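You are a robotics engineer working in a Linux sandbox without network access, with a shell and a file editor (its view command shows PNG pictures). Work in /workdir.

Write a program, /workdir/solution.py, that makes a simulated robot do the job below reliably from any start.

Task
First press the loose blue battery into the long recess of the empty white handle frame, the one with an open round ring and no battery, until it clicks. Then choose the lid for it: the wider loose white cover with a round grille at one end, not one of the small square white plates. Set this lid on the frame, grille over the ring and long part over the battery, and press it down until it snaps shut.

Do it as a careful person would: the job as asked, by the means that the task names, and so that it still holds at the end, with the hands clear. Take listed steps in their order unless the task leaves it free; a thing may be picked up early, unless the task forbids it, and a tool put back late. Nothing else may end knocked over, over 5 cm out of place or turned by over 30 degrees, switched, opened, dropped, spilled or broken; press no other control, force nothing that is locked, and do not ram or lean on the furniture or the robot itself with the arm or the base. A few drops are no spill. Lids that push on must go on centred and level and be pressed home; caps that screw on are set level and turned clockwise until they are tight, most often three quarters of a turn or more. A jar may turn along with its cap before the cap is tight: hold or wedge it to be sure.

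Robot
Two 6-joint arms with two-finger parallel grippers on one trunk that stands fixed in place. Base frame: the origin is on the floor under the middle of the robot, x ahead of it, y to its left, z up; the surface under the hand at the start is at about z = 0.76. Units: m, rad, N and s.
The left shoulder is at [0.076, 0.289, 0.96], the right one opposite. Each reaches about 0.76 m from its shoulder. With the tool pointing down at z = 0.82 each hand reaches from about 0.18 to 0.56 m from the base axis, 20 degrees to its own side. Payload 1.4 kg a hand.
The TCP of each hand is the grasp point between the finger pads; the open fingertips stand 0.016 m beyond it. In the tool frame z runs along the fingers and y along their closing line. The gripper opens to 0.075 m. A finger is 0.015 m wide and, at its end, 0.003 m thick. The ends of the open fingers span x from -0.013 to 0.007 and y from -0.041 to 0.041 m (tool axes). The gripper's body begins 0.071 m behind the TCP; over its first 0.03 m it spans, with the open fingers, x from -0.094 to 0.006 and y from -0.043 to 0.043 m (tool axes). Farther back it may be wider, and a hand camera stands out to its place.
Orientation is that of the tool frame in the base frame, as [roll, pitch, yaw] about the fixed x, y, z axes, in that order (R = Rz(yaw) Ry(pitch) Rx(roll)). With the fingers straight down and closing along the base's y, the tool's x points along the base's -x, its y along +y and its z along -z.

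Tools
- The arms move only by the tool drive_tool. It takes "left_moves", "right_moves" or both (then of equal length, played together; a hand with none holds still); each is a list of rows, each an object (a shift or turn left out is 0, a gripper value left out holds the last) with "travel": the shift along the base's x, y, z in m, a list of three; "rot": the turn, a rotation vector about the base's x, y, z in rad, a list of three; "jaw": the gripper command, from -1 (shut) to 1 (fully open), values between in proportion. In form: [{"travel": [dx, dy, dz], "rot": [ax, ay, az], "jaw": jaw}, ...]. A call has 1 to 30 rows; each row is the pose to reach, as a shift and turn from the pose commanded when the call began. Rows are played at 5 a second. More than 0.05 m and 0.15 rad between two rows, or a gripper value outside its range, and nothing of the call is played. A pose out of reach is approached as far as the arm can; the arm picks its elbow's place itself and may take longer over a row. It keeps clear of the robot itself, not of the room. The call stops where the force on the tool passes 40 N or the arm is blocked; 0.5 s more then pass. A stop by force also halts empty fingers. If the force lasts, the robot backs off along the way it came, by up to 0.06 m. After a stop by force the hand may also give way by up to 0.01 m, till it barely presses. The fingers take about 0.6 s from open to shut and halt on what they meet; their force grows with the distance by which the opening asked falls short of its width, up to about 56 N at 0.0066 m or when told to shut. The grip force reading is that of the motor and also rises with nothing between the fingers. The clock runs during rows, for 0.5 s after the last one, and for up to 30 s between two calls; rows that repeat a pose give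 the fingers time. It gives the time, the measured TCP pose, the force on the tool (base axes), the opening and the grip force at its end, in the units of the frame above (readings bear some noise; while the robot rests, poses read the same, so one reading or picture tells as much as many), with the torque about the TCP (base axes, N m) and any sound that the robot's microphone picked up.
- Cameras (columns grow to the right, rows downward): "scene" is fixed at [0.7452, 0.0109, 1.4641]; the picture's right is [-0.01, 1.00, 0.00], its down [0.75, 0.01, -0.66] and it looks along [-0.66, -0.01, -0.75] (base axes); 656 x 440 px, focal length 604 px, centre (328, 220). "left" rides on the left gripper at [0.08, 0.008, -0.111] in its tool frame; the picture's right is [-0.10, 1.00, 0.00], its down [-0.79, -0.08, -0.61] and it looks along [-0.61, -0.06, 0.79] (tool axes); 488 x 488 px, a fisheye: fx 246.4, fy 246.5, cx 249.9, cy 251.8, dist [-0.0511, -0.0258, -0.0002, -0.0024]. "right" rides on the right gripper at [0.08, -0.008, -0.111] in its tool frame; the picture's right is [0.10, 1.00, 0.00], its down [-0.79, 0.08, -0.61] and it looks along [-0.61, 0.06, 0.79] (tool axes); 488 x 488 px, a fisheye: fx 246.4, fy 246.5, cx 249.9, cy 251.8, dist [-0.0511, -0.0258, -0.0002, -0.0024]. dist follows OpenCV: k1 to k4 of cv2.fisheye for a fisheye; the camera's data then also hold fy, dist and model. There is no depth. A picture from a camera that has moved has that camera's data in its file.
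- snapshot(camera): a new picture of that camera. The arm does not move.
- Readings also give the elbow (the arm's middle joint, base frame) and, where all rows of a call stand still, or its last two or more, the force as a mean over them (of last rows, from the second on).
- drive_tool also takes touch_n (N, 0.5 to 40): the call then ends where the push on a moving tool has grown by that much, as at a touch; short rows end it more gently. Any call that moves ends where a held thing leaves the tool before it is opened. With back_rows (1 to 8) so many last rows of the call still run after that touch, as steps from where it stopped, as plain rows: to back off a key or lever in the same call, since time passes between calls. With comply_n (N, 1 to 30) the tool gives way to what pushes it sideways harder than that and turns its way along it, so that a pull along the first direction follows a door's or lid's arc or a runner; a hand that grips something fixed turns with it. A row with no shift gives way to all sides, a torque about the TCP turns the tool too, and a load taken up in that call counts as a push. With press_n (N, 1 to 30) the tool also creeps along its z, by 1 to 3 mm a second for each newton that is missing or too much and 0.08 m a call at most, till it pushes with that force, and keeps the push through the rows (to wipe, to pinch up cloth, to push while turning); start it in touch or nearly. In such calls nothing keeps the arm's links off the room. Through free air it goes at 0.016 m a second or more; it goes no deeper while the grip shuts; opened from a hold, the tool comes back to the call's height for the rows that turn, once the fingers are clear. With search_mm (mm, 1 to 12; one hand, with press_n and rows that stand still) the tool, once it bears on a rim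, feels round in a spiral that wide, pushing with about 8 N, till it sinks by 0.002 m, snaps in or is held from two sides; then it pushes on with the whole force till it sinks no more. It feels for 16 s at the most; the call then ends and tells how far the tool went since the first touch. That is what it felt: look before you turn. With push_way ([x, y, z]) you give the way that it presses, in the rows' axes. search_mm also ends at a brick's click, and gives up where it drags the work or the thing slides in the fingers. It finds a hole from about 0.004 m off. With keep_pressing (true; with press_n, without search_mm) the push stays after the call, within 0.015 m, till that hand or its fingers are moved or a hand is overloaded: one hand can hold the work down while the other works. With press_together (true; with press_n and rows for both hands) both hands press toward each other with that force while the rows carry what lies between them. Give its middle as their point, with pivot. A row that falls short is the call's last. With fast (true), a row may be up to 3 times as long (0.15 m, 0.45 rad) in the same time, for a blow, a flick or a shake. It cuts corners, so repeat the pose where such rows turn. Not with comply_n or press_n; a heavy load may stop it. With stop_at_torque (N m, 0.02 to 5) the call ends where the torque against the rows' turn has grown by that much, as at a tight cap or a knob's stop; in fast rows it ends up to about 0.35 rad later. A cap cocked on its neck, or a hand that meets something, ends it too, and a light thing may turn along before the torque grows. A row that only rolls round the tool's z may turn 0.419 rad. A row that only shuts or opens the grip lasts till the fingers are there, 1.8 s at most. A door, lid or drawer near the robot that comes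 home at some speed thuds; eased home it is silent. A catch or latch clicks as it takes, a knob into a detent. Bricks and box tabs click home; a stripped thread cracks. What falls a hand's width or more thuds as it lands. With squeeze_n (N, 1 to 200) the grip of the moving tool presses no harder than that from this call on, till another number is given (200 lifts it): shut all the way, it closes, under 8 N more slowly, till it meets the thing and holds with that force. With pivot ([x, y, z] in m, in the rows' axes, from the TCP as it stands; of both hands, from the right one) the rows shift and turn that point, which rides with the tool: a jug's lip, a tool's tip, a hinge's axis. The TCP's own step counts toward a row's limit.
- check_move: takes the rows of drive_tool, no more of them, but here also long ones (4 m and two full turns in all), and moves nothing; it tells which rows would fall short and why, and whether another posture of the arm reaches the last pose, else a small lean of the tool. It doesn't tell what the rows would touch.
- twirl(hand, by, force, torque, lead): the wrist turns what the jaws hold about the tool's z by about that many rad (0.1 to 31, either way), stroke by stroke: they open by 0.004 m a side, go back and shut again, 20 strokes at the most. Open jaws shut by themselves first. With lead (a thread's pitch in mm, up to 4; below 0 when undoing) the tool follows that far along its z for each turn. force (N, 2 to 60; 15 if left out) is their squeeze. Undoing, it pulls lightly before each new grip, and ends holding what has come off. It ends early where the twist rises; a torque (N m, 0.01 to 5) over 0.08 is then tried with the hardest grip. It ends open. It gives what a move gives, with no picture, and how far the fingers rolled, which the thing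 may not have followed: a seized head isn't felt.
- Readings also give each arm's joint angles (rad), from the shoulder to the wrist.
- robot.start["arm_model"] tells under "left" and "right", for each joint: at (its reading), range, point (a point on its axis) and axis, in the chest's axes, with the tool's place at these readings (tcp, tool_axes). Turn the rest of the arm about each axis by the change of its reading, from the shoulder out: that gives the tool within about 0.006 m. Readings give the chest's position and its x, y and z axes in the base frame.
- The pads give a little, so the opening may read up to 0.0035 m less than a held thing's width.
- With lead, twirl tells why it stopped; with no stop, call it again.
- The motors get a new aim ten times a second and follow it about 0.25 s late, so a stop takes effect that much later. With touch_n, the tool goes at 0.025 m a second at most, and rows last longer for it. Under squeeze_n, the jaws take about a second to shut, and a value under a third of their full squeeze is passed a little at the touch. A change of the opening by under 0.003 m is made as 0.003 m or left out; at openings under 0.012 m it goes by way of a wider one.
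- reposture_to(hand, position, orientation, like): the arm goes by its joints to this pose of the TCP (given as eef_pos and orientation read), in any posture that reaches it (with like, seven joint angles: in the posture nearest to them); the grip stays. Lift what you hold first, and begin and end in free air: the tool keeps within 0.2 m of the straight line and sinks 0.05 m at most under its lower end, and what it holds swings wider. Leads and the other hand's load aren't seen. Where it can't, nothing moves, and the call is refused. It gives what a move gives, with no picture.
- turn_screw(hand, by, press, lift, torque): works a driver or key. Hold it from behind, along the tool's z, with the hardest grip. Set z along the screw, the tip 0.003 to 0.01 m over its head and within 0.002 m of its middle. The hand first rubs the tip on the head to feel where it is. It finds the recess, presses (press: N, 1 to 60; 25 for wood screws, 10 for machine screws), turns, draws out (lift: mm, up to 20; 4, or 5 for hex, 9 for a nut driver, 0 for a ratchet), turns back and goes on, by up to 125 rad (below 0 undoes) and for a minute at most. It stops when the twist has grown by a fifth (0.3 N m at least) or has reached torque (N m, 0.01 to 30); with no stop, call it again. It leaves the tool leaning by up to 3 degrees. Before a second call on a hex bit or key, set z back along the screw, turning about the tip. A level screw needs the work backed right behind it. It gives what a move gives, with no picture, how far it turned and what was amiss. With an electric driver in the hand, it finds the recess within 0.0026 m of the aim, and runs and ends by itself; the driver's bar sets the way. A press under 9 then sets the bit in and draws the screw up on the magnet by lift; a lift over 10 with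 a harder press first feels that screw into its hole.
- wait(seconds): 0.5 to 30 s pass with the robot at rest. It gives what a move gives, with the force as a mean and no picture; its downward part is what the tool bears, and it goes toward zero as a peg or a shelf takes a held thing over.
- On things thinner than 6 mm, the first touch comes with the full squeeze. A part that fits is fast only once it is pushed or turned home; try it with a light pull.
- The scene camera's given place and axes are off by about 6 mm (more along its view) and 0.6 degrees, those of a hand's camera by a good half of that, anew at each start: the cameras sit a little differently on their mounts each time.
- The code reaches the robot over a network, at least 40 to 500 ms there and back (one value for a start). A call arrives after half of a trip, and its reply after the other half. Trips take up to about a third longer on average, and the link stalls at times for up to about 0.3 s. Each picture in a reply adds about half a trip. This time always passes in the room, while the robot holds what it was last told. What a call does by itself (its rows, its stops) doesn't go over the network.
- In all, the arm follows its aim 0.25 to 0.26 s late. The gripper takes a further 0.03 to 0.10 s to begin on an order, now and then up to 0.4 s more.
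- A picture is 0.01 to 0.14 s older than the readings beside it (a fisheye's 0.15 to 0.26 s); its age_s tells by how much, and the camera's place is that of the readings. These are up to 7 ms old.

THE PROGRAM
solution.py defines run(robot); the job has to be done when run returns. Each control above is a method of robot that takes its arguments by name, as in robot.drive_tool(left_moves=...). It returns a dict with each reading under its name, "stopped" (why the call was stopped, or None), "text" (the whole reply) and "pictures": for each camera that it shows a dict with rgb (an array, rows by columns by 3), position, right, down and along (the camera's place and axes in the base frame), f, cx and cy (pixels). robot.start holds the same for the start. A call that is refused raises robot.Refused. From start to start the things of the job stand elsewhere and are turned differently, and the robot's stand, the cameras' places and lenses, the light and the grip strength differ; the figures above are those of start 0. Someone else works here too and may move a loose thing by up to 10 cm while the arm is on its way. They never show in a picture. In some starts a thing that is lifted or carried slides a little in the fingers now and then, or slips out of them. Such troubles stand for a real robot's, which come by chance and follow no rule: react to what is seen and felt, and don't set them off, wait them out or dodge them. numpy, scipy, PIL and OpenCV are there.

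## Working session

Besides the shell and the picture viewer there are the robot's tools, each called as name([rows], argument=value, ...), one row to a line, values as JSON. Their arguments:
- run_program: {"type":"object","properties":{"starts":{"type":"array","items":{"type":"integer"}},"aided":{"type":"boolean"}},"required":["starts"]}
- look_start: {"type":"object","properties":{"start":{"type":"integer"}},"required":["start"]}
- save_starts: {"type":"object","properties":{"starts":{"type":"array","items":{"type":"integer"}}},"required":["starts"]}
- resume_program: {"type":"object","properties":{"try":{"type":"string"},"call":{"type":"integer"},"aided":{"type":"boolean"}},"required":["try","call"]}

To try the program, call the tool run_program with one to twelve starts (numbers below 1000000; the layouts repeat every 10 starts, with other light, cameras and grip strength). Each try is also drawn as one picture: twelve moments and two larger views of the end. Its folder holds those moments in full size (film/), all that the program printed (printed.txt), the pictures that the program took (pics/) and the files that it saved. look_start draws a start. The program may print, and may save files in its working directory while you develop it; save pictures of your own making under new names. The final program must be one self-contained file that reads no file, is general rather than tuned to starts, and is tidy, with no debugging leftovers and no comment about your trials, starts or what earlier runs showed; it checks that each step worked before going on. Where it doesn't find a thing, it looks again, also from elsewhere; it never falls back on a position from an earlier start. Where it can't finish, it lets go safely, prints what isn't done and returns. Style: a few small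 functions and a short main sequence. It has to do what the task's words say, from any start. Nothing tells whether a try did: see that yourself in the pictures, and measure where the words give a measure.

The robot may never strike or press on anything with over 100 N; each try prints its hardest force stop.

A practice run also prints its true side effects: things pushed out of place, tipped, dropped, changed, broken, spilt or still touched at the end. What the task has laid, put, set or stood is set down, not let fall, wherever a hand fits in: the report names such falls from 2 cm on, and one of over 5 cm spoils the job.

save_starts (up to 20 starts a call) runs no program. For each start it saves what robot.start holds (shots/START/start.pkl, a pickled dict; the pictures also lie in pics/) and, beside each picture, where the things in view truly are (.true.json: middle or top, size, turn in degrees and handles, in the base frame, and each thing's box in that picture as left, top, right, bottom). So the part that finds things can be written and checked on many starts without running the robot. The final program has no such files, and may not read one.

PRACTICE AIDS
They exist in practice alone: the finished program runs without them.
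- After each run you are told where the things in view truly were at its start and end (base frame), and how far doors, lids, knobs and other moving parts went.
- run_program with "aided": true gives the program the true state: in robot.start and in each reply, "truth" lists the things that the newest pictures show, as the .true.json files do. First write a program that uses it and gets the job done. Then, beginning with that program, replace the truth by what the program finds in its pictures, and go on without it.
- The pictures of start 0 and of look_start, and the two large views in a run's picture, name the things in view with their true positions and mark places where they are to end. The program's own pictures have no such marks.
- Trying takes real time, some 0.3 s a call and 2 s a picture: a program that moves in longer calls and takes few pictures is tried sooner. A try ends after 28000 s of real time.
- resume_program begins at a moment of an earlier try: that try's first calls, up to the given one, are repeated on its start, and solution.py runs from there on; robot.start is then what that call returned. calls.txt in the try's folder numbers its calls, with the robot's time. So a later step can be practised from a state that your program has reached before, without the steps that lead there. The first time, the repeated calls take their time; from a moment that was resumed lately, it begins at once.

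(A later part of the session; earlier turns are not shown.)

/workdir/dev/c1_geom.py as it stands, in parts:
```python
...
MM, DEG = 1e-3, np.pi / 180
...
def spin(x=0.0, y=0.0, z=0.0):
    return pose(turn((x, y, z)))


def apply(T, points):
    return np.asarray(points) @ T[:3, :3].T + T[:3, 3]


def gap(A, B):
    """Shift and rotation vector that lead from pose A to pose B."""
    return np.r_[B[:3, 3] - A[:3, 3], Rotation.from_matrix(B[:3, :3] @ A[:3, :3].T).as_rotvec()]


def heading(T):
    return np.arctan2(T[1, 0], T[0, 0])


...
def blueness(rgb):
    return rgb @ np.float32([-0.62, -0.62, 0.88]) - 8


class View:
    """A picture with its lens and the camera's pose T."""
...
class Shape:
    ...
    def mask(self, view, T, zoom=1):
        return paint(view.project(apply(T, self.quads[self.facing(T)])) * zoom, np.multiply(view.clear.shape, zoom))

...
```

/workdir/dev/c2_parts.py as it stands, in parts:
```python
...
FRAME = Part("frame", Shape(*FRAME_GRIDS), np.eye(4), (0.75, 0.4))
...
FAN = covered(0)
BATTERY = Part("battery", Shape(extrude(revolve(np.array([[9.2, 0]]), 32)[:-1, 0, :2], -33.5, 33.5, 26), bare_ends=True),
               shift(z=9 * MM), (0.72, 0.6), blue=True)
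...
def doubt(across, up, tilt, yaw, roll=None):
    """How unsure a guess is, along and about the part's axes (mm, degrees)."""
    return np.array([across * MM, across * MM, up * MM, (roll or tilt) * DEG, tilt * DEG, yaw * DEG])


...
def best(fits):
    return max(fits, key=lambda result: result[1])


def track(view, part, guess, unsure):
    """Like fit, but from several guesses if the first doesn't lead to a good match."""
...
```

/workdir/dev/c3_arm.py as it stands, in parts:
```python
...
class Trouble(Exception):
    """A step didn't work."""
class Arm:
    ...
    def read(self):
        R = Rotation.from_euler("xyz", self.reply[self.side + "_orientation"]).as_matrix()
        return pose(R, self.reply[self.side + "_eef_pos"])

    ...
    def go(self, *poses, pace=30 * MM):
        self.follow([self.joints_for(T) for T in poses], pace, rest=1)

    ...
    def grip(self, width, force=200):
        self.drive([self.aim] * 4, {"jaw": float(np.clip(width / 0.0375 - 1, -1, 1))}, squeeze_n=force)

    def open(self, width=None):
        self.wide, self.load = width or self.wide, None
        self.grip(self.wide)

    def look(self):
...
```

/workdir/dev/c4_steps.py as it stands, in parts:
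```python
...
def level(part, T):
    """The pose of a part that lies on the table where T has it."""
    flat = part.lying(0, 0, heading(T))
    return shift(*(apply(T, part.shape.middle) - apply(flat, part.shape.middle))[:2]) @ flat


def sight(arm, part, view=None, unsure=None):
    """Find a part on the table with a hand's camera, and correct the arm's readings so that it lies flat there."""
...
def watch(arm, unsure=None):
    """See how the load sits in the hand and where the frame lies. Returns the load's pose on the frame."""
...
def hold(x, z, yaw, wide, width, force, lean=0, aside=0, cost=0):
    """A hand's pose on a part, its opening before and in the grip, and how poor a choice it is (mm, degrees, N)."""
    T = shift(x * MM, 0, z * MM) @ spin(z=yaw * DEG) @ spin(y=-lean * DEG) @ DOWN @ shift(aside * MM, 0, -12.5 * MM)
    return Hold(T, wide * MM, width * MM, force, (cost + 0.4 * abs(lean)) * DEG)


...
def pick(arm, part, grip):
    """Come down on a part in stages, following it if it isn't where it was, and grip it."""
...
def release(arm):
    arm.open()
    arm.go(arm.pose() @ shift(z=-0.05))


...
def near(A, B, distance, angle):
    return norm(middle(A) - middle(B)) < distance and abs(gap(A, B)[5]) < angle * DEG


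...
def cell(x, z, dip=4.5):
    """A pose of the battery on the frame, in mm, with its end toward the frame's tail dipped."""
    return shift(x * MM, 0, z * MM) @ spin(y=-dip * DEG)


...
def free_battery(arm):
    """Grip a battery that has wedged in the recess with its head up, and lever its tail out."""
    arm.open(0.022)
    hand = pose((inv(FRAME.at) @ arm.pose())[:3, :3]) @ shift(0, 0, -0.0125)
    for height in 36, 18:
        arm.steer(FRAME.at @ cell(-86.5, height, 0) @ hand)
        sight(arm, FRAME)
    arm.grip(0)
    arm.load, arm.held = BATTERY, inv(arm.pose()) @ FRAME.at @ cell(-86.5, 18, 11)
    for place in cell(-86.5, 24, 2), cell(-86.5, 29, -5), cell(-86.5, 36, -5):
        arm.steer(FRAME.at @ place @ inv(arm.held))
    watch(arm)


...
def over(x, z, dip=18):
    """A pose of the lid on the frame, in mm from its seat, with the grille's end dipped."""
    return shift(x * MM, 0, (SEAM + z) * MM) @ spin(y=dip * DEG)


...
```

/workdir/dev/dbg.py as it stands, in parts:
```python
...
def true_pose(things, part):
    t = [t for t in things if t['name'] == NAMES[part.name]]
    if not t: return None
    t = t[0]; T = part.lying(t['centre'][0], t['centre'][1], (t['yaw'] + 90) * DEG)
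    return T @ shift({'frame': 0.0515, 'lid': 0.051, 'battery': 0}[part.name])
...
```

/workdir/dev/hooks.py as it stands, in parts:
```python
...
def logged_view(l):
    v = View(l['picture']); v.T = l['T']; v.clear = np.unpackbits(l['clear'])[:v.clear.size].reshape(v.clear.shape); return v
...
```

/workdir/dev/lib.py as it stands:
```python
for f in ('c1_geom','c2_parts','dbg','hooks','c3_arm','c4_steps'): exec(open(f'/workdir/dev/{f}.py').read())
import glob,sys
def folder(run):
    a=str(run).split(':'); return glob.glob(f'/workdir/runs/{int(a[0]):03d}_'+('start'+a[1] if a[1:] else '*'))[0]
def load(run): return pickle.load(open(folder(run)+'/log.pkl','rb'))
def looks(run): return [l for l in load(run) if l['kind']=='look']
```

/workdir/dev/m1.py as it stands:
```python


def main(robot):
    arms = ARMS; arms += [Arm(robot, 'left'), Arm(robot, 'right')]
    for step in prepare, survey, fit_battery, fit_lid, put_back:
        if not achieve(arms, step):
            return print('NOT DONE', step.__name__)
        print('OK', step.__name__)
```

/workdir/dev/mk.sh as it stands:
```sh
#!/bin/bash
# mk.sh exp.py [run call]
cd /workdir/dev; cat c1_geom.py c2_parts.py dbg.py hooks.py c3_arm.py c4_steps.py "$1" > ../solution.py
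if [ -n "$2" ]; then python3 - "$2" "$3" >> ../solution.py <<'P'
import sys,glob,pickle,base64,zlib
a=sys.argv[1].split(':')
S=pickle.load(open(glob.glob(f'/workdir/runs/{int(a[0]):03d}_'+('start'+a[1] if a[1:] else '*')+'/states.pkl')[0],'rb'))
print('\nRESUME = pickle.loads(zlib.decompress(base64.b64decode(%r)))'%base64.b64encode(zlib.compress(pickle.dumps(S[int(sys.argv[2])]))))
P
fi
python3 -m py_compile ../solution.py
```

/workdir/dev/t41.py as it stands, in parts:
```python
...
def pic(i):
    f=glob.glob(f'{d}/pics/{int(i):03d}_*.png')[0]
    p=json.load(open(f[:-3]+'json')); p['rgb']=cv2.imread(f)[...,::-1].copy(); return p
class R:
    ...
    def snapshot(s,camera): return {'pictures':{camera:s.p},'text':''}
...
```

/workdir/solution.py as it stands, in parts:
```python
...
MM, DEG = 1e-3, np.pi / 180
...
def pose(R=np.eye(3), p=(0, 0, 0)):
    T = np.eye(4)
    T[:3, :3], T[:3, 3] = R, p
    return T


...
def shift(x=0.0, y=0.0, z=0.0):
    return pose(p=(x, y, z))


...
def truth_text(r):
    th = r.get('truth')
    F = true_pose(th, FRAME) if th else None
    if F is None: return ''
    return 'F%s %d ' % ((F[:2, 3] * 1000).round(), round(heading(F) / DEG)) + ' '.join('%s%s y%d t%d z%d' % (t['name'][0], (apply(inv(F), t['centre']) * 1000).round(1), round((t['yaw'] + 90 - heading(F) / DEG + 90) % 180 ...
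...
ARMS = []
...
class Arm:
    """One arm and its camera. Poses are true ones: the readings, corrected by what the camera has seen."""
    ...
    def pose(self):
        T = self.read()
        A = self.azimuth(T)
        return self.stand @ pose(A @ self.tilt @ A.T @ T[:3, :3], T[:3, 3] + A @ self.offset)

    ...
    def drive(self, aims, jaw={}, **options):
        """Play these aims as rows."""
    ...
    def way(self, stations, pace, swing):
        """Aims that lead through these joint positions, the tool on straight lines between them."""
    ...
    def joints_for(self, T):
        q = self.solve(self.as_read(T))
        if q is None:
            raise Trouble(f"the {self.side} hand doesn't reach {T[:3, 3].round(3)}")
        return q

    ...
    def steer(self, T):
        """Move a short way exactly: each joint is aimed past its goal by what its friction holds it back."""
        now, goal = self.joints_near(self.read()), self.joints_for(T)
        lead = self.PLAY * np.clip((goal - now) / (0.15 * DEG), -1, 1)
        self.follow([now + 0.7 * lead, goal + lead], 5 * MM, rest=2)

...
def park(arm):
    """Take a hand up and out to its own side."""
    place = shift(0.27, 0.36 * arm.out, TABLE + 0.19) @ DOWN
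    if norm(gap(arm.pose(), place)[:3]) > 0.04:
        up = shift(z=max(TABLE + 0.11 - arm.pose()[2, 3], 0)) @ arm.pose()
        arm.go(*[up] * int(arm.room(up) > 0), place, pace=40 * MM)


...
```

resume_program(try="087_start118", call=145, aided=true)

```text
start 118: the program ran to its end; ended at 252 s after 9 calls; force stops 0; side effects: shell tipped; shell is still touched; picture: runs/103_start118/film.png
truly, at the start (base frame, m): handle frame middle [0.363, 0.073, 0.771], turned 64.0 degrees; battery cell middle [0.385, 0.22, 0.769], turned 90.0 degrees; rear shell middle [0.437, -0.15, 0.779], turned 90.0 degrees; vane wheel middle [0.488, 0.52, 0.783], turned to 0.0 degrees (shut 0.0, open 360.0); screw tray middle [0.688, 0.165, 0.773], turned 96.0 degrees; screw tray middle [0.669, 0.079, 0.773], turned 94.0 degrees; air speed tester middle [0.546, 0.558, 0.778], turned 90.0 degrees
truly, at the end (base frame, m): handle frame middle [0.373, 0.007, 0.771], turned 112.0 degrees; battery cell middle [0.405, 0.02, 0.771], turned 110.0 degrees; rear shell middle [0.339, -0.003, 0.81], turned 88.0 degrees; screw tray middle [0.669, 0.079, 0.773], turned 94.0 degrees; screw tray middle [0.688, 0.165, 0.773], turned 96.0 degrees; motor housing middle [0.795, -0.073, 0.773], turned 142.0 degrees; fan rotor middle [0.638, -0.372, 0.793], turned to 0.0 degrees (shut 0.0, open 360.0)
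truly, parts that move: vane wheel turns from 0 (shut) to 360 (open) degrees: 0 at the start, 0 to 0 on the way, 0 at the end; fan rotor turns from 0 (shut) to 360 (open) degrees: 0 at the start, 0 to 0 on the way, 0 at the end; driver bit turns from 0 (shut) to 360 (open) degrees: 0 at the start, 0 to 0 on the way, 0 at the end
T 249.0 [0.351, -0.0371, 0.8652] [0.4012, 0.0073, 0.8215] [([0.373, 0.007, 0.771], 0)]
T 250.3 [0.3503, -0.0302, 0.8576] [0.4012, 0.0074, 0.8215] [([0.373, 0.007, 0.771], 0)]
T 251.6 [0.3501, -0.0242, 0.8507] [0.4012, 0.0074, 0.8215] [([0.373, 0.007, 0.771], 0)]
```

resume_program(try="087_start118", call=202, aided=true)

```text
start 118: the program ran to its end; ended at 354 s after 9 calls; force stops 0; side effects: none; picture: runs/104_start118/film.png
truly, at the start (base frame, m): handle frame middle [0.363, 0.073, 0.771], turned 64.0 degrees; battery cell middle [0.385, 0.22, 0.769], turned 90.0 degrees; rear shell middle [0.437, -0.15, 0.779], turned 90.0 degrees; vane wheel middle [0.488, 0.52, 0.783], turned to 0.0 degrees (shut 0.0, open 360.0); screw tray middle [0.688, 0.165, 0.773], turned 96.0 degrees; screw tray middle [0.669, 0.079, 0.773], turned 94.0 degrees; air speed tester middle [0.546, 0.558, 0.778], turned 90.0 degrees
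truly, at the end (base frame, m): handle frame middle [0.344, 0.122, 0.771], turned 85.0 degrees; battery cell middle [0.378, 0.12, 0.771], turned 84.0 degrees; rear shell middle [0.333, 0.127, 0.788], turned 93.0 degrees; screw tray middle [0.669, 0.079, 0.773], turned 94.0 degrees; screw tray middle [0.688, 0.165, 0.773], turned 96.0 degrees; fan rotor middle [0.795, -0.073, 0.793], turned to 0.0 degrees (shut 0.0, open 360.0); motor housing middle [0.795, -0.073, 0.773], turned 142.0 degrees; fan rotor middle [0.638, -0.372, 0.793], turned to 0.0 degrees (shut 0.0, open 360.0)
truly, parts that move: vane wheel turns from 0 (shut) to 360 (open) degrees: 0 at the start, 0 to 0 on the way, 0 at the end; fan rotor turns from 0 (shut) to 360 (open) degrees: 0 at the start, 0 to 0 on the way, 0 at the end; driver bit turns from 0 (shut) to 360 (open) degrees: 0 at the start, 0 to 0 on the way, 0 at the end; fan rotor turns from 0 (shut) to 360 (open) degrees: 0 at the start, 0 to 0 on the way, 0 at the end; fan rotor turns from 0 (shut) to 360 (open) degrees: 0 at the start, 0 to 0 on the way, 0 at the end
T 351.0 [0.3503, -0.0335, 0.8647] [0.404, 0.0085, 0.8239] [([0.344, 0.122, 0.771], 0)]
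T 352.3 [0.3503, -0.027, 0.8575] [0.404, 0.0085, 0.8238] [([0.344, 0.122, 0.771], 0)]
T 353.5 [0.3488, -0.0211, 0.8503] [0.4039, 0.0086, 0.8238] [([0.344, 0.122, 0.771], 0)]
```

```bash
cd /workdir; cat > dev/e5.py <<'E'


def main(robot):
    robot.start['pictures'] = {**robot.snapshot(camera='right')['pictures']}
    arm = Arm(robot, 'right'); ARMS.append(arm)
    end = pose(Rotation.from_euler('xyz', [2.389, -0.063, 3.141]).as_matrix(), [0.3514 - 0.003, -0.037 + 0.001, 0.8656 - 0.011])
    aims = arm.way([arm.joints_for(T) for T in (end @ shift(z=-0.045), end)], 30 * MM, 0.12)
    for part in [aims[:7]] + [[a] for a in aims[7:]]:
        arm.drive(part)
        r2 = robot.snapshot(camera='scene')
        print('T', arm.reply['right_eef_pos'], arm.reply['right_contact_force'], arm.reply['left_eef_pos'], [(t['centre'], t['tilt']) for t in r2['truth'] if t['name'] in ('handle frame',)])
    robot.snapshot(camera='left'); robot.snapshot(camera='right')
E
bash dev/mk.sh e5.py; sed -i 's/\[-600:\]/[-2600:]/' solution.py
```

```text
(no output)
```

resume_program(try="087_start118", call=145, aided=true)

```text
start 118: the program ran to its end; ended at 255 s after 18 calls; force stops 0; side effects: frame tipped; shell tipped; frame was pushed out of place; frame is still touched; shell is still touched; picture: runs/105_start118/film.png
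truly, at the start (base frame, m): handle frame middle [0.363, 0.073, 0.771], turned 64.0 degrees; battery cell middle [0.385, 0.22, 0.769], turned 90.0 degrees; rear shell middle [0.437, -0.15, 0.779], turned 90.0 degrees; vane wheel middle [0.488, 0.52, 0.783], turned to 0.0 degrees (shut 0.0, open 360.0); screw tray middle [0.688, 0.165, 0.773], turned 96.0 degrees; screw tray middle [0.669, 0.079, 0.773], turned 94.0 degrees; air speed tester middle [0.546, 0.558, 0.778], turned 90.0 degrees
truly, at the end (base frame, m): handle frame middle [0.344, 0.001, 0.803], turned 88.0 degrees; battery cell middle [0.379, 0.001, 0.805], turned 83.0 degrees; rear shell middle [0.342, 0.014, 0.817], turned 88.0 degrees; screw tray middle [0.669, 0.079, 0.773], turned 94.0 degrees; screw tray middle [0.688, 0.165, 0.773], turned 96.0 degrees; motor plug middle [0.585, -0.329, 0.763], turned -130.0 degrees; motor housing middle [0.795, -0.073, 0.773], turned 142.0 degrees; motor lead middle [0.606, -0.342, 0.775]; fan rotor middle [0.638, -0.372, 0.793], turned to 0.0 degrees (shut 0.0, open 360.0); driver bit middle [0.673, 0.365, 0.778], turned to 0.0 degrees (shut 0.0, open 360.0)
truly, parts that move: vane wheel turns from 0 (shut) to 360 (open) degrees: 0 at the start, 0 to 0 on the way, 0 at the end; fan rotor turns from 0 (shut) to 360 (open) degrees: 0 at the start, 0 to 0 on the way, 0 at the end; driver bit turns from 0 (shut) to 360 (open) degrees: 0 at the start, 0 to 0 on the way, 0 at the end
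T [0.3221, -0.1828, 0.9129] [-2.9, 1.5, -0.3] [0.4031, 0.0103, 0.8148] [([0.344, 0.001, 0.803], 43)]
T [0.3261, -0.1545, 0.9043] [1.1, -0.5, 1.0] [0.4031, 0.0103, 0.8148] [([0.344, 0.001, 0.803], 43)]
T [0.3338, -0.1275, 0.8996] [-5.4, -1.5, -1.2] [0.4031, 0.0104, 0.8148] [([0.344, 0.001, 0.803], 43)]
T [0.3412, -0.0997, 0.8938] [-4.3, -2.1, -0.3] [0.403, 0.0103, 0.8148] [([0.344, 0.001, 0.803], 43)]
T [0.3499, -0.0718, 0.8886] [-6.8, -1.0, -0.3] [0.4031, 0.0104, 0.8149] [([0.344, 0.001, 0.803], 43)]
T [0.3521, -0.0536, 0.8772] [0.6, -0.6, 2.4] [0.403, 0.0104, 0.8149] [([0.344, 0.001, 0.803], 43)]
T [0.3507, -0.0373, 0.861] [-0.9, -1.7, 0.7] [0.403, 0.0104, 0.8149] [([0.344, 0.001, 0.803], 43)]
```

```bash
cd /workdir; cat > dev/t42.py <<'E'
exec(open('/workdir/dev/lib.py').read())
rows=[]
for d in sorted(glob.glob(f'/workdir/runs/0[4-8]*_start*')):
    if int(d.split('/')[-1][:3])<int(sys.argv[1]): continue
    try: L=pickle.load(open(d+'/log.pkl','rb'))
    except Exception: continue
    last=None;k=0
    for l in L:
        if l['kind']=='drive': last=l
        if l['kind']=='look' and l['fits'] and l['fits'][-1][0]=='covered frame' and last and abs(l['opening']-0.06)<0.002:
            th=last['reply'].get('truth',[])
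            g=lambda n:([t for t in th if t['name']==n]+[None])[0]
            lid,F=g('rear shell'),true_pose(th,FRAME)
            if not lid or F is None or lid['centre'][2]<0.7855: continue
            c=apply(inv(F),lid['centre'])*1000; yaw=(lid['yaw']+90-heading(F)/DEG+90)%180-90
            tail=c[1]-78*np.sin(yaw*DEG)
            v=logged_view(l); n,T,s=l['fits'][-1]
            h=(inv(T)[:3,3][2])*1000
            if h<150: continue
            m=BATTERY.shape.mask(v,T@shift(-0.086,0,0.011))
            m=cv2.dilate(m,np.ones((31,31)))
            blue=((blueness(v.rgb)>0)*m).sum()/BATTERY.shape.mask(v,T@shift(-0.086,0,0.011)).sum()
            rows.append((abs(tail),d[-12:],round(tail,1),round(c[1],1),round(yaw),round(h),round(s,2),round(float(blue),3)))
for r in sorted(rows): print(*r[1:])
E
python3 dev/t42.py 50 | awk '{print}' | tail -60; python3 - <<'E'
exec(open('/workdir/dev/lib.py').read())
for i in 168,171,235,237,243:
    im=cv2.imread(f'/workdir/runs/087_start112/pics/{i}_left.png')[...,::-1].astype(np.float32)
    print(i,(blueness(im)>0)[60:260,150:300].sum())
E
```

```text
/086_start90 2.4 1.0 -1 153 0.77 0.0
/086_start90 2.4 1.0 -1 190 0.78 0.0
/070_start64 2.4 1.1 -1 175 0.7 0.0
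/086_start92 2.4 1.1 -1 177 0.74 0.0
/055_start12 2.4 -0.3 -2 184 0.97 0.0
/068_start58 -2.5 -1.1 1 189 0.99 0.0
/063_start36 2.7 -0.0 -2 180 0.83 0.0
/065_start51 3.2 1.9 -1 177 0.76 0.0
/070_start64 3.4 2.0 -1 155 0.67 0.0
/055_start18 3.4 2.0 -1 183 0.81 0.0
/070_start64 3.4 2.0 -1 151 0.83 0.0
/070_start64 3.4 2.0 -1 176 0.68 0.0
/067_start54 -3.5 -0.8 2 180 1.0 0.0
/059_start18 -3.7 -0.9 2 159 0.98 0.0
/059_start18 -3.7 -0.9 2 189 0.97 0.0
/070_start62 3.7 0.9 -2 184 0.77 0.0
/072_start67 3.7 0.9 -2 155 0.73 0.0
/072_start67 3.7 0.9 -2 177 0.71 0.0
/067_start55 3.7 1.0 -2 185 0.73 0.0
/052_start10 3.7 1.0 -2 159 0.71 0.0
/052_start10 3.7 1.0 -2 193 0.75 0.0
/060_start36 3.8 1.0 -2 177 0.82 0.0
/064_start44 3.8 1.1 -2 177 0.77 0.0
/064_start47 4.5 1.8 -2 184 0.76 0.0
/059_start20 -4.6 -1.9 2 156 0.85 0.0
/059_start20 -4.6 -1.9 2 194 0.89 0.0
/086_start87 4.6 1.9 -2 151 0.67 0.0
/086_start87 4.6 1.9 -2 187 0.72 0.0
/067_start52 4.7 1.9 -2 185 0.65 0.0
/067_start42 4.7 2.0 -2 171 0.67 0.0
/086_start85 4.7 2.0 -2 187 0.73 0.0
088_start118 4.7 2.0 -2 180 0.81 0.0
/067_start48 4.7 2.0 -2 190 0.77 0.0
/065_start49 4.7 2.0 -2 180 0.73 0.0
/072_start68 4.7 2.0 -2 150 0.7 0.0
/072_start68 4.7 2.0 -2 189 0.74 0.0
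/072_start70 4.7 2.0 -2 157 0.69 0.0
/072_start70 4.7 2.0 -2 196 0.73 0.0
s/060_start4 4.7 2.0 -2 178 0.7 0.0
/086_start83 5.7 2.9 -2 151 0.63 0.0
/086_start83 5.7 2.9 -2 193 0.67 0.0
/070_start61 5.9 1.8 -3 188 0.76 0.0
/068_start60 5.9 1.8 -3 152 0.63 0.001
/068_start60 5.9 1.8 -3 195 0.73 0.007
/068_start57 5.9 1.9 -3 177 0.67 0.0
/068_start57 5.9 1.9 -3 178 0.64 0.0
/055_start16 6.1 2.0 -3 186 0.73 0.0
/072_start75 6.9 2.9 -3 183 0.73 0.0
/060_start37 7.0 2.9 -3 152 0.76 0.0
/060_start37 7.0 2.9 -3 191 0.69 0.001
/086_start88 7.0 2.9 -3 188 0.68 0.0
/086_start86 7.0 2.9 -3 182 0.74 0.003
/067_start53 7.0 3.0 -3 168 0.75 0.0
/060_start18 7.1 3.0 -3 202 0.77 0.0
/060_start18 -10.2 0.7 8 170 0.77 0.0
/072_start72 -10.6 -3.8 5 168 0.87 0.022
/086_start83 11.3 4.5 -5 176 0.82 0.012
/070_start64 -11.6 -3.5 6 156 0.83 0.001
/070_start64 -11.6 -3.5 6 196 0.85 0.003
/065_start48 12.6 11.2 -1 173 0.54 0.142
168 380
171 436
235 352
237 379
243 77
```

```bash
cd /workdir; cat > dev/e5.py <<'E'


def main(robot):
    robot.start['pictures'] = {**robot.snapshot(camera='right')['pictures']}
    arm = Arm(robot, 'right'); ARMS.append(arm)
    arm.aim = shift(-0.001, -0.001, -0.007) @ arm.aim
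    def show(): print('T', arm.reply['right_eef_pos'], truth_text(robot.snapshot(camera='scene')))
    show()
    arm.steer(shift(z=0.001) @ arm.pose()); show()
    arm.open(0.075); show()
    arm.steer(arm.pose() @ shift(z=-0.025)); show()
    park(arm); show()
E
bash dev/mk.sh e5.py; sed -i 's/\[-600:\]/[-2600:]/' solution.py
```

```text
(no output)
```

resume_program(try="087_start112", call=133, aided=true)

```text
start 112: the program ran to its end; ended at 232 s after 11 calls; force stops 0; side effects: none; picture: runs/106_start112/film.png
truly, at the start (base frame, m): handle frame middle [0.217, -0.07, 0.771], turned 9.0 degrees; battery cell middle [0.335, 0.22, 0.769], turned 90.0 degrees; rear shell middle [0.387, -0.15, 0.779], turned 90.0 degrees; screw tray middle [0.619, 0.078, 0.773], turned 94.0 degrees; screw tray middle [0.638, 0.165, 0.773], turned 96.0 degrees
truly, at the end (base frame, m): handle frame middle [0.362, -0.011, 0.771], turned 88.0 degrees; vane wheel middle [0.438, 0.52, 0.783], turned to 0.0 degrees (shut 0.0, open 360.0); air speed tester middle [0.496, 0.558, 0.778], turned 90.0 degrees; fan rotor middle [0.588, -0.372, 0.793], turned to 0.0 degrees (shut 0.0, open 360.0); motor housing middle [0.588, -0.372, 0.773], turned -135.0 degrees; rear shell middle [0.36, -0.012, 0.787], turned 87.0 degrees; driver bit middle [0.623, 0.365, 0.778], turned to 0.0 degrees (shut 0.0, open 360.0); battery cell middle [0.397, -0.013, 0.771], turned 88.0 degrees
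truly, parts that move: vane wheel turns from 0 (shut) to 360 (open) degrees: 0 at the start, 0 to 0 on the way, 0 at the end; driver bit turns from 0 (shut) to 360 (open) degrees: 0 at the start, 0 to 0 on the way, 0 at the end; fan rotor turns from 0 (shut) to 360 (open) degrees: 0 at the start, 0 to 0 on the way, 0 at the end
T [0.3098, -0.0115, 0.8047] F[311.  -9.] 178 r[-49.5   1.1  28. ] y-1 t3 z-1 b[-86.5   0.8  11. ] y-1 t20 z0
T [0.3102, -0.0112, 0.81] F[311.  -9.] 178 r[-49.5   1.1  32. ] y-1 t2 z4 b[-86.5   0.8  11. ] y0 t20 z0
T [0.3099, -0.0111, 0.8103] F[311.  -9.] 178 r[-49.5   1.1  27. ] y-1 t3 z-2 b[-86.5   0.8  11. ] y0 t20 z0
T [0.3101, -0.0128, 0.8341] F[311.  -9.] 178 r[-49.5   1.1  27. ] y-1 t3 z-2 b[-86.5   0.8  11. ] y0 t20 z0
T [0.2684, -0.3597, 0.9482] F[311.  -9.] 178 r[-49.5   1.1  27. ] y-1 t3 z-2 b[-86.5   0.8  11. ] y0 t20 z0
```

resume_program(try="087_start112", call=193, aided=true)

```text
start 112: the program ran to its end; ended at 342 s after 11 calls; force stops 0; side effects: none; picture: runs/107_start112/film.png
truly, at the start (base frame, m): handle frame middle [0.217, -0.07, 0.771], turned 9.0 degrees; battery cell middle [0.335, 0.22, 0.769], turned 90.0 degrees; rear shell middle [0.387, -0.15, 0.779], turned 90.0 degrees; screw tray middle [0.619, 0.078, 0.773], turned 94.0 degrees; screw tray middle [0.638, 0.165, 0.773], turned 96.0 degrees
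truly, at the end (base frame, m): handle frame middle [0.365, -0.023, 0.771], turned 92.0 degrees; vane wheel middle [0.438, 0.52, 0.783], turned to 0.0 degrees (shut 0.0, open 360.0); air speed tester middle [0.496, 0.558, 0.778], turned 90.0 degrees; fan rotor middle [0.588, -0.372, 0.793], turned to 0.0 degrees (shut 0.0, open 360.0); motor housing middle [0.588, -0.372, 0.773], turned -135.0 degrees; rear shell middle [0.363, -0.027, 0.787], turned 86.0 degrees; driver bit middle [0.623, 0.365, 0.778], turned to 0.0 degrees (shut 0.0, open 360.0); battery cell middle [0.4, -0.022, 0.771], turned 91.0 degrees
truly, parts that move: vane wheel turns from 0 (shut) to 360 (open) degrees: 0 at the start, 0 to 0 on the way, 0 at the end; driver bit turns from 0 (shut) to 360 (open) degrees: 0 at the start, 0 to 0 on the way, 0 at the end; fan rotor turns from 0 (shut) to 360 (open) degrees: 0 at the start, 0 to 0 on the way, 0 at the end
T [0.3135, -0.0275, 0.8055] F[314. -25.] -178 r[-50.3   5.   27. ] y-6 t3 z-1 b[-86.5   0.2  11. ] y-1 t21 z-1
T [0.3137, -0.0271, 0.8086] F[314. -25.] -178 r[-49.4   3.9  29. ] y-6 t3 z1 b[-86.5   0.2  11. ] y-1 t21 z0
T [0.313, -0.0274, 0.8091] F[314. -25.] -178 r[-49.4   3.9  27. ] y-6 t3 z-2 b[-86.5   0.2  11. ] y-1 t21 z0
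T [0.3121, -0.0333, 0.8301] F[314. -25.] -178 r[-49.4   3.9  27. ] y-6 t3 z-2 b[-86.5   0.2  11. ] y-1 t21 z0
T [0.2675, -0.3587, 0.9463] F[314. -25.] -178 r[-49.4   3.9  27. ] y-6 t3 z-2 b[-86.5   0.2  11. ] y-1 t21 z0
```

```bash
cd /workdir; cp -r dev dev_bak_v2; grep -n "DEV" dev/c4_steps.py; grep -n "FRAME.at @ .*inv(arm.held)" dev/c4_steps.py; sed -n '/^def bring/,/^def line_up/p;/^def lay_lid/,/^def take_lid_off/p' dev/c4_steps.py
```

```text
24:    print('     see', part.name, shares(), 'fix', fmt(gap(level(part, seen), seen)), '' if part.at is None else 'moved %s %.1f' % ((gap(part.at, level(part, seen))[:2] * 1000).round(1), gap(part.at, level(part, seen))[5] / DEG))  # DEV
73:        print('   find', part.name, detect.log[-3:], part.at[:2, 3].round(3)); detect.log.clear()  # DEV
88:    print('     rel', fmt(gap(np.eye(4), inv(FRAME.at) @ arm.pose() @ arm.held)), 'hand', fmt(gap(DOWN, inv(arm.held))))  # DEV
125:            print('   plan', arm.side, 'cost %.0f' % (cost / DEG), fmt(gap(DOWN, grip.pose)))  # DEV
371:    note('fit', view=view, part=FAN, T=seen, share=share)  # DEV
372:    print('     side', shares(), fmt(gap(shift(-0.047), inv(T) @ seen @ shift(-0.047))))  # DEV
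420:            print('     calibration again')  # DEV
475:            import traceback, sys; traceback.print_exc(file=sys.stdout) if not isinstance(trouble, Trouble) else None  # DEV
179:    carry(arm, FRAME.at @ place @ inv(arm.held) @ shift(-0.04) @ arm.held, pace=30 * MM)   # not hiding the frame
191:    arm.steer(FRAME.at @ place @ inv(arm.held))
273:        arm.steer(FRAME.at @ cell(-90.5, 20) @ inv(arm.held))
315:        arm.steer(FRAME.at @ place @ inv(arm.held))
348:        arm.steer(FRAME.at @ place @ inv(arm.held))
350:    arm.steer(FRAME.at @ over(hooked + 1, -3, 2.5) @ inv(arm.held))
def bring(arm, place):
    """Steer the load to a pose on the frame, and see where it has got to."""
    arm.steer(FRAME.at @ place @ inv(arm.held))
    return watch(arm, None if arm.load.blue else doubt(15, 0.4, 0.2, 2))   # the lid hides too much to judge height


def line_up(arm, place):
def lay_lid(arm):
    """Lower the lid, grille first, beyond the ring, draw it back till its rim hooks the ring, level it and let go."""
    bring(arm, over(10, 27))
    line_up(arm, over(10, 21))
    bring(arm, over(10, 13))
    for place in over(10, 6), over(0, 6), over(-7, 5), over(-7, 1, 12), over(-7, -2, 6):
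        arm.steer(FRAME.at @ place @ inv(arm.held))
    hooked = (inv(FRAME.at) @ arm.pose() @ arm.held)[0, 3] / MM   # a level lid would be drawn over the ring
    arm.steer(FRAME.at @ over(hooked + 1, -3, 2.5) @ inv(arm.held))
    FAN.at = FRAME.at
    release(arm)
    park(arm)


def pinch_lid(holder, pincher):
    """Lift the covered frame by its tail, lean it toward the other hand, and press the lid home between its fingers."""
    bench = workplace([holder, pincher])
    _, grip, _ = plan([holder], BY_TAIL, [FAN.at, bench])
    pincher.open(0.075)
    pick(holder, FAN, grip)
    raised = shift(z=0.042) @ bench
    leaning = raised @ shift(z=SEAM * MM) @ spin(x=45 * DEG) @ shift(z=-SEAM * MM)
    carry(holder, shift(z=0.03) @ FAN.at, raised, leaning)
    across = shift(-0.047, 0, SEAM * MM) @ spin(x=-90 * DEG) @ spin(z=np.pi) @ DOWN
    T = holder.pose() @ holder.held @ shift(z=0.007)
    pincher.go(T @ across @ shift(z=-0.1), T @ across @ shift(z=-0.055))
    view = pincher.look()
    seen, share = best(fit(view, part, T @ shift(z=z * MM), doubt(15, 15, 3, 3))
                       for part in map(covered, (0, 3, 6, 9)) for z in range(-27, 28, 9))
    note('fit', view=view, part=FAN, T=seen, share=share)  # DEV
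    print('     side', shares(), fmt(gap(shift(-0.047), inv(T) @ seen @ shift(-0.047))))  # DEV
    if share < 0.5:
        FAN.at = shift(y=0.12) @ bench   # the frame may have fallen: what is left has to go down beside it
        raise Trouble("the lid isn't seen on the frame")
    pincher.go(seen @ across @ shift(z=-0.04), seen @ across @ shift(z=-0.003), pace=15 * MM)
    pincher.grip(0)
    if not Arm.snapped:   # a lighter hold on the tail leaves the lid freer to sink
        holder.grip(0, 10)
        holder.grip(0)
    release(pincher)
    park(pincher)
    carry(holder, shift(z=0.03) @ bench)
    put(holder, bench)


def take_lid_off(arms):
```

```bash
cd /workdir; python3 - <<'E'
p='dev/c4_steps.py'
s=open(p).read()
def rep(a,b):
    global s
    assert s.count(a)==1,(s.count(a),a)
    s=s.replace(a,b)
rep('''def bring(arm, place):
    """Steer the load to a pose on the frame, and see where it has got to."""
    arm.steer(FRAME.at @ place @ inv(arm.held))
''','''def guide(arm, *places):
    """Steer the load through these poses on the frame."""
    for place in places:
        arm.steer(FRAME.at @ place @ inv(arm.held))


def bring(arm, place):
    """Steer the load to a pose on the frame, and see where it has got to."""
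    guide(arm, place)
''')
rep('''        arm.steer(FRAME.at @ cell(-90.5, 20) @ inv(arm.held))
''','''        guide(arm, cell(-90.5, 20))
''')
rep('''    for place in cell(-86.5, 24, 2), cell(-86.5, 29, -5), cell(-86.5, 36, -5):
        arm.steer(FRAME.at @ place @ inv(arm.held))
''','''    guide(arm, cell(-86.5, 24, 2), cell(-86.5, 29, -5), cell(-86.5, 36, -5))
''')
rep('''    for place in over(10, 6), over(0, 6), over(-7, 5), over(-7, 1, 12), over(-7, -2, 6):
        arm.steer(FRAME.at @ place @ inv(arm.held))
''','''    guide(arm, over(10, 6), over(0, 6))
    before, held = FRAME.at, arm.held
    guide(arm, over(-7, 5))
    with suppress(Trouble):   # the rim draws the frame along a little, which may turn it
        watch(arm, doubt(8, 0.4, 0.2, 2))
    turned = gap(before, FRAME.at)[5] if near(before, FRAME.at, 0.012, 9) else 0
    FRAME.at, arm.held = before @ spin(z=turned), held
    guide(arm, over(-7, 1, 12), over(-7, -2, 6))
''')
rep('''    arm.steer(FRAME.at @ over(hooked + 1, -3, 2.5) @ inv(arm.held))
    FAN.at = FRAME.at
    release(arm)
    park(arm)
''','''    guide(arm, over(hooked + 1, -3, 2.5))
    FAN.at = FRAME.at
    arm.steer(shift(z=0.001) @ arm.pose())   # a fingertip that presses on the lid would drag it as it opens
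    arm.open()
    arm.steer(arm.pose() @ shift(z=-0.025))
    park(arm)


def check_covered(arm, grip):
    """Look down on the lid: if the battery shows beside it, it lies too far askew to be gripped with the frame."""
    arm.go(shift(z=0.065) @ FAN.at @ grip.pose)
    view = arm.look()
    sight(arm, FAN, view)
    battery = BATTERY.shape.mask(view, inv(view.T) @ FAN.at @ cell(-86, 11, 0))
    print('     blue', (cv2.dilate(battery, np.ones((31, 31))) * (blueness(view.rgb) > 0)).sum() / battery.sum())  # DEV
    if (cv2.dilate(battery, np.ones((31, 31))) * (blueness(view.rgb) > 0)).sum() > 0.04 * battery.sum():
        raise Trouble("the lid lies askew")
''')
rep('''    pincher.open(0.075)
    pick(holder, FAN, grip)
''','''    check_covered(holder, grip)
    pincher.open(0.075)
    pick(holder, FAN, grip)
''')
open(p,'w').write(s)
E
cat > dev/t43.py <<'E'
exec(open('/workdir/dev/t41.py').read().split("ims=[]")[0])
for i in sys.argv[4:]:
    r.p=pic(i); read=View(r.p).T@inv(nominal)
    arm.reply=dict(arm.reply); arm.reply[side+'_eef_pos']=read[:3,3]; arm.reply[side+'_orientation']=Rotation.from_matrix(read[:3,:3]).as_euler('xyz'); arm.reply[side+'_grip_width']=0.06
    v=arm.look()
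    T,s=best(track(v,FAN,level(FAN,shift(z=-0.065)@read@inv(hold(-112,7,180,60,35,200,lean).pose)),doubt(15,15,2,2)) for lean in (0,8,16))
    b=BATTERY.shape.mask(v,inv(v.T)@T@cell(-86,11,0))
    print(i,round(s,2),(cv2.dilate(b,np.ones((31,31)))*(blueness(v.rgb)>0)).sum()/b.sum())
E
python3 dev/t43.py 087_start112 left 2 168 235 243; bash dev/mk.sh m1.py
```

```text
calib True [  -0.8    2.3    2.2 mm |   0.0   0.0   0.0 deg]
168 0.72 0.19577537351880475
235 0.68 0.1826673585884795
243 0.69 0.03266864658464149
```

run_program(starts=[95,96,97,98,99,112], aided=true)

```text
start 95: the program ran to its end; ended at 251 s after 140 calls; force stops 0; side effects: none; picture: runs/108_start95/film.png
truly, at the start (base frame, m): handle frame middle [0.333, 0.045, 0.771], turned -13.0 degrees; rear shell middle [0.387, -0.15, 0.779], turned 90.0 degrees; battery cell middle [0.335, 0.22, 0.769], turned 90.0 degrees; screw tray middle [0.619, 0.078, 0.773], turned 94.0 degrees; screw tray middle [0.638, 0.165, 0.773], turned 96.0 degrees; fan rotor middle [0.588, -0.372, 0.793], turned to 0.0 degrees (shut 0.0, open 360.0); motor housing middle [0.588, -0.372, 0.773], turned -135.0 degrees; driver bit middle [0.623, 0.365, 0.778], turned to 0.0 degrees (shut 0.0, open 360.0); vane wheel middle [0.438, 0.52, 0.783], turned to 0.0 degrees (shut 0.0, open 360.0)
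truly, at the end (base frame, m): handle frame middle [0.329, 0.048, 0.771], turned -11.0 degrees; air speed tester middle [0.497, 0.558, 0.778], turned 90.0 degrees; rear shell middle [0.329, 0.05, 0.784], turned -11.0 degrees; fan rotor middle [0.588, -0.372, 0.793], turned to 0.0 degrees (shut 0.0, open 360.0); motor housing middle [0.588, -0.372, 0.773], turned -135.0 degrees; driver bit middle [0.623, 0.365, 0.778], turned to 0.0 degrees (shut 0.0, open 360.0)
truly, parts that move: fan rotor turns from 0 (shut) to 360 (open) degrees: 0 at the start, 0 to 0 on the way, 0 at the end; driver bit turns from 0 (shut) to 360 (open) degrees: 0 at the start, 0 to 0 on the way, 0 at the end; vane wheel turns from 0 (shut) to 360 (open) degrees: 0 at the start, 0 to 0 on the way, 0 at the end; fan rotor turns from 0 (shut) to 360 (open) degrees: 0 at the start, 0 to 0 on the way, 0 at the end; fan rotor turns from 0 (shut) to 360 (open) degrees: 0 at the start, 0 to 0 on the way, 0 at the end; fan button slides from 0 (shut) to 1 (open) mm: -0 at the start, -0 to -0 on the way, -0 at the end
OK prepare
OK survey
OK fit_battery
OK fit_lid
OK put_back

start 96: the program ran to its end; ended at 275 s after 143 calls; force stops 0; side effects: none; picture: runs/108_start96/film.png
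truly, at the start (base frame, m): handle frame middle [0.339, -0.023, 0.771], turned -20.0 degrees; rear shell middle [0.437, -0.25, 0.779], turned 90.0 degrees; battery cell middle [0.385, 0.12, 0.769], turned 90.0 degrees; screw tray middle [0.669, -0.022, 0.773], turned 94.0 degrees
truly, at the end (base frame, m): handle frame middle [0.347, -0.017, 0.771], turned -18.0 degrees; vane wheel middle [0.488, 0.42, 0.783], turned to 0.0 degrees (shut 0.0, open 360.0); cell charger plug middle [0.488, 0.61, 0.83], turned 90.0 degrees; air speed tester middle [0.547, 0.458, 0.778], turned 90.0 degrees; rear shell middle [0.347, -0.016, 0.784], turned -18.0 degrees; cell charger cord middle [0.534, 0.65, 0.769]; fan rotor middle [0.638, -0.472, 0.793], turned to 0.0 degrees (shut 0.0, open 360.0); motor housing middle [0.638, -0.472, 0.773], turned -135.0 degrees; driver bit middle [0.673, 0.265, 0.778], turned to 0.0 degrees (shut 0.0, open 360.0)
truly, parts that move: vane wheel turns from 0 (shut) to 360 (open) degrees: 0 at the start, 0 to 0 on the way, 0 at the end; fan rotor turns from 0 (shut) to 360 (open) degrees: 0 at the start, 0 to 0 on the way, 0 at the end; driver bit turns from 0 (shut) to 360 (open) degrees: 0 at the start, 0 to 0 on the way, 0 at the end; fan button slides from 0 (shut) to 1 (open) mm: -0 at the start, -0 to -0 on the way, -0 at the end; fan rotor turns from 0 (shut) to 360 (open) degrees: 0 at the start, 0 to 0 on the way, 0 at the end; fan rotor turns from 0 (shut) to 360 (open) degrees: 0 at the start, 0 to 0 on the way, 0 at the end
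OK prepare
OK survey
OK fit_battery
OK fit_lid
OK put_back

start 97: the program ran to its end; ended at 290 s after 144 calls; force stops 0; side effects: none; picture: runs/108_start97/film.png
truly, at the start (base frame, m): handle frame middle [0.261, -0.029, 0.771], turned -165.0 degrees; rear shell middle [0.387, -0.25, 0.779], turned 90.0 degrees; battery cell middle [0.335, 0.12, 0.769], turned 90.0 degrees; screw tray middle [0.619, -0.022, 0.773], turned 94.0 degrees; fan rotor middle [0.588, -0.472, 0.793], turned to 0.0 degrees (shut 0.0, open 360.0); screw tray middle [0.638, 0.065, 0.773], turned 96.0 degrees; motor housing middle [0.588, -0.472, 0.773], turned -135.0 degrees; vane wheel middle [0.438, 0.42, 0.783], turned to 0.0 degrees (shut 0.0, open 360.0); fan rotor middle [0.745, -0.173, 0.793], turned to 0.0 degrees (shut 0.0, open 360.0); driver bit middle [0.623, 0.265, 0.778], turned to 0.0 degrees (shut 0.0, open 360.0)
truly, at the end (base frame, m): handle frame middle [0.263, -0.024, 0.771], turned -165.0 degrees; air speed tester middle [0.497, 0.458, 0.778], turned 90.0 degrees; cell charger plug middle [0.438, 0.61, 0.83], turned 90.0 degrees; motor plug middle [0.535, -0.429, 0.763], turned -130.0 degrees; motor lead middle [0.555, -0.442, 0.775]; rear shell middle [0.264, -0.025, 0.784], turned -165.0 degrees; fan rotor middle [0.588, -0.472, 0.793], turned to 0.0 degrees (shut 0.0, open 360.0); motor housing middle [0.588, -0.472, 0.773], turned -135.0 degrees; driver bit middle [0.623, 0.265, 0.778], turned to 0.0 degrees (shut 0.0, open 360.0); cell charger cord middle [0.484, 0.65, 0.769]
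truly, parts that move: fan rotor turns from 0 (shut) to 360 (open) degrees: 0 at the start, 0 to 0 on the way, 0 at the end; vane wheel turns from 0 (shut) to 360 (open) degrees: 0 at the start, 0 to 0 on the way, 0 at the end; fan rotor turns from 0 (shut) to 360 (open) degrees: 0 at the start, 0 to 0 on the way, 0 at the end; driver bit turns from 0 (shut) to 360 (open) degrees: 0 at the start, 0 to 0 on the way, 0 at the end; fan rotor turns from 0 (shut) to 360 (open) degrees: 0 at the start, 0 to 0 on the way, 0 at the end; fan button slides from 0 (shut) to 1 (open) mm: -0 at the start, -0 to -0 on the way, -0 at the end; driver lever turns from 0 (shut) to 7 (open) degrees: -0 at the start, -0 to -0 on the way, -0 at the end
OK prepare
OK survey
OK fit_battery
OK fit_lid
OK put_back

start 98: the program ran to its end; ended at 285 s after 146 calls; force stops 0; side effects: none; picture: runs/108_start98/film.png
truly, at the start (base frame, m): handle frame middle [0.363, 0.073, 0.771], turned 64.0 degrees; battery cell middle [0.385, 0.22, 0.769], turned 90.0 degrees; rear shell middle [0.437, -0.15, 0.779], turned 90.0 degrees; vane wheel middle [0.488, 0.52, 0.783], turned to 0.0 degrees (shut 0.0, open 360.0); screw tray middle [0.688, 0.165, 0.773], turned 96.0 degrees; screw tray middle [0.669, 0.079, 0.773], turned 94.0 degrees; air speed tester middle [0.546, 0.558, 0.778], turned 90.0 degrees
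truly, at the end (base frame, m): handle frame middle [0.361, 0.076, 0.771], turned 65.0 degrees; rear shell middle [0.36, 0.076, 0.784], turned 65.0 degrees; fan rotor middle [0.638, -0.372, 0.793], turned to 0.0 degrees (shut 0.0, open 360.0); air speed tester middle [0.546, 0.558, 0.778], turned 90.0 degrees; motor housing middle [0.638, -0.372, 0.773], turned -135.0 degrees; cell charger plug middle [0.488, 0.71, 0.83], turned 90.0 degrees; driver bit middle [0.673, 0.365, 0.778], turned to 0.0 degrees (shut 0.0, open 360.0)
truly, parts that move: vane wheel turns from 0 (shut) to 360 (open) degrees: 0 at the start, 0 to 0 on the way, 0 at the end; fan rotor turns from 0 (shut) to 360 (open) degrees: 0 at the start, 0 to 0 on the way, 0 at the end; fan rotor turns from 0 (shut) to 360 (open) degrees: 0 at the start, 0 to 0 on the way, 0 at the end; fan rotor turns from 0 (shut) to 360 (open) degrees: 0 at the start, 0 to 0 on the way, 0 at the end; driver bit turns from 0 (shut) to 360 (open) degrees: 0 at the start, 0 to 0 on the way, 0 at the end; fan button slides from 0 (shut) to 1 (open) mm: -0 at the start, -0 to -0 on the way, -0 at the end
OK prepare
OK survey
OK fit_battery
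OK fit_lid
OK put_back

start 99: the program ran to its end; ended at 289 s after 139 calls; force stops 0; side effects: none; picture: runs/108_start99/film.png
truly, at the start (base frame, m): handle frame middle [0.328, -0.012, 0.771], turned 27.0 degrees; rear shell middle [0.387, -0.2, 0.779], turned 90.0 degrees; battery cell middle [0.335, 0.17, 0.769], turned 90.0 degrees; fan rotor middle [0.588, -0.422, 0.793], turned to 0.0 degrees (shut 0.0, open 360.0); screw tray middle [0.619, 0.028, 0.773], turned 94.0 degrees; motor housing middle [0.588, -0.422, 0.773], turned -135.0 degrees; fan rotor middle [0.745, -0.123, 0.793], turned to 0.0 degrees (shut 0.0, open 360.0); screw tray middle [0.638, 0.115, 0.773], turned 96.0 degrees; motor housing middle [0.745, -0.123, 0.773], turned 142.0 degrees
truly, at the end (base frame, m): handle frame middle [0.326, -0.007, 0.771], turned 29.0 degrees; air speed tester middle [0.497, 0.508, 0.778], turned 90.0 degrees; fan rotor middle [0.588, -0.422, 0.793], turned to 0.0 degrees (shut 0.0, open 360.0); motor housing middle [0.588, -0.422, 0.773], turned -135.0 degrees; driver bit middle [0.623, 0.315, 0.778], turned to 0.0 degrees (shut 0.0, open 360.0); rear shell middle [0.325, -0.006, 0.784], turned 29.0 degrees; cell charger cord middle [0.484, 0.7, 0.769]; cooling plate middle [0.669, -0.451, 0.762], turned 82.0 degrees
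truly, parts that move: fan rotor turns from 0 (shut) to 360 (open) degrees: 0 at the start, 0 to 0 on the way, 0 at the end; fan rotor turns from 0 (shut) to 360 (open) degrees: 0 at the start, 0 to 0 on the way, 0 at the end; vane wheel turns from 0 (shut) to 360 (open) degrees: 0 at the start, 0 to 0 on the way, 0 at the end; driver bit turns from 0 (shut) to 360 (open) degrees: 0 at the start, 0 to 0 on the way, 0 at the end; fan rotor turns from 0 (shut) to 360 (open) degrees: 0 at the start, 0 to 0 on the way, 0 at the end; fan button slides from 0 (shut) to 1 (open) mm: -0 at the start, -0 to -0 on the way, -0 at the end
OK prepare
OK survey
OK fit_battery
OK fit_lid
OK put_back

start 112: the program ran to its end; ended at 288 s after 165 calls; force stops 0; side effects: none; picture: runs/108_start112/film.png
truly, at the start (base frame, m): handle frame middle [0.217, -0.07, 0.771], turned 9.0 degrees; battery cell middle [0.335, 0.22, 0.769], turned 90.0 degrees; rear shell middle [0.387, -0.15, 0.779], turned 90.0 degrees; screw tray middle [0.619, 0.078, 0.773], turned 94.0 degrees; screw tray middle [0.638, 0.165, 0.773], turned 96.0 degrees
truly, at the end (base frame, m): handle frame middle [0.215, -0.071, 0.771], turned 8.0 degrees; motor plug middle [0.535, -0.329, 0.763], turned -130.0 degrees; motor lead middle [0.556, -0.342, 0.775]; air speed tester middle [0.496, 0.558, 0.778], turned 90.0 degrees; rear shell middle [0.214, -0.07, 0.784], turned 8.0 degrees; fan rotor middle [0.588, -0.372, 0.793], turned to 0.0 degrees (shut 0.0, open 360.0); motor housing middle [0.588, -0.372, 0.773], turned -135.0 degrees; driver bit middle [0.623, 0.365, 0.778], turned to 0.0 degrees (shut 0.0, open 360.0)
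truly, parts that move: vane wheel turns from 0 (shut) to 360 (open) degrees: 0 at the start, 0 to 0 on the way, 0 at the end; fan rotor turns from 0 (shut) to 360 (open) degrees: 0 at the start, 0 to 0 on the way, 0 at the end; driver bit turns from 0 (shut) to 360 (open) degrees: 0 at the start, 0 to 0 on the way, 0 at the end; fan rotor turns from 0 (shut) to 360 (open) degrees: 0 at the start, 0 to 0 on the way, 0 at the end; fan rotor turns from 0 (shut) to 360 (open) degrees: 0 at the start, 0 to 0 on the way, 0 at the end; fan button slides from 0 (shut) to 1 (open) mm: -0 at the start, -0 to -0 on the way, -0 at the end
OK prepare
OK survey
Trouble: the left arm was stopped: stopped in row 10 (left hand): the held thing left the tool; the commanded pose is now the measured one.
OK fit_battery
OK fit_lid
OK put_back
```

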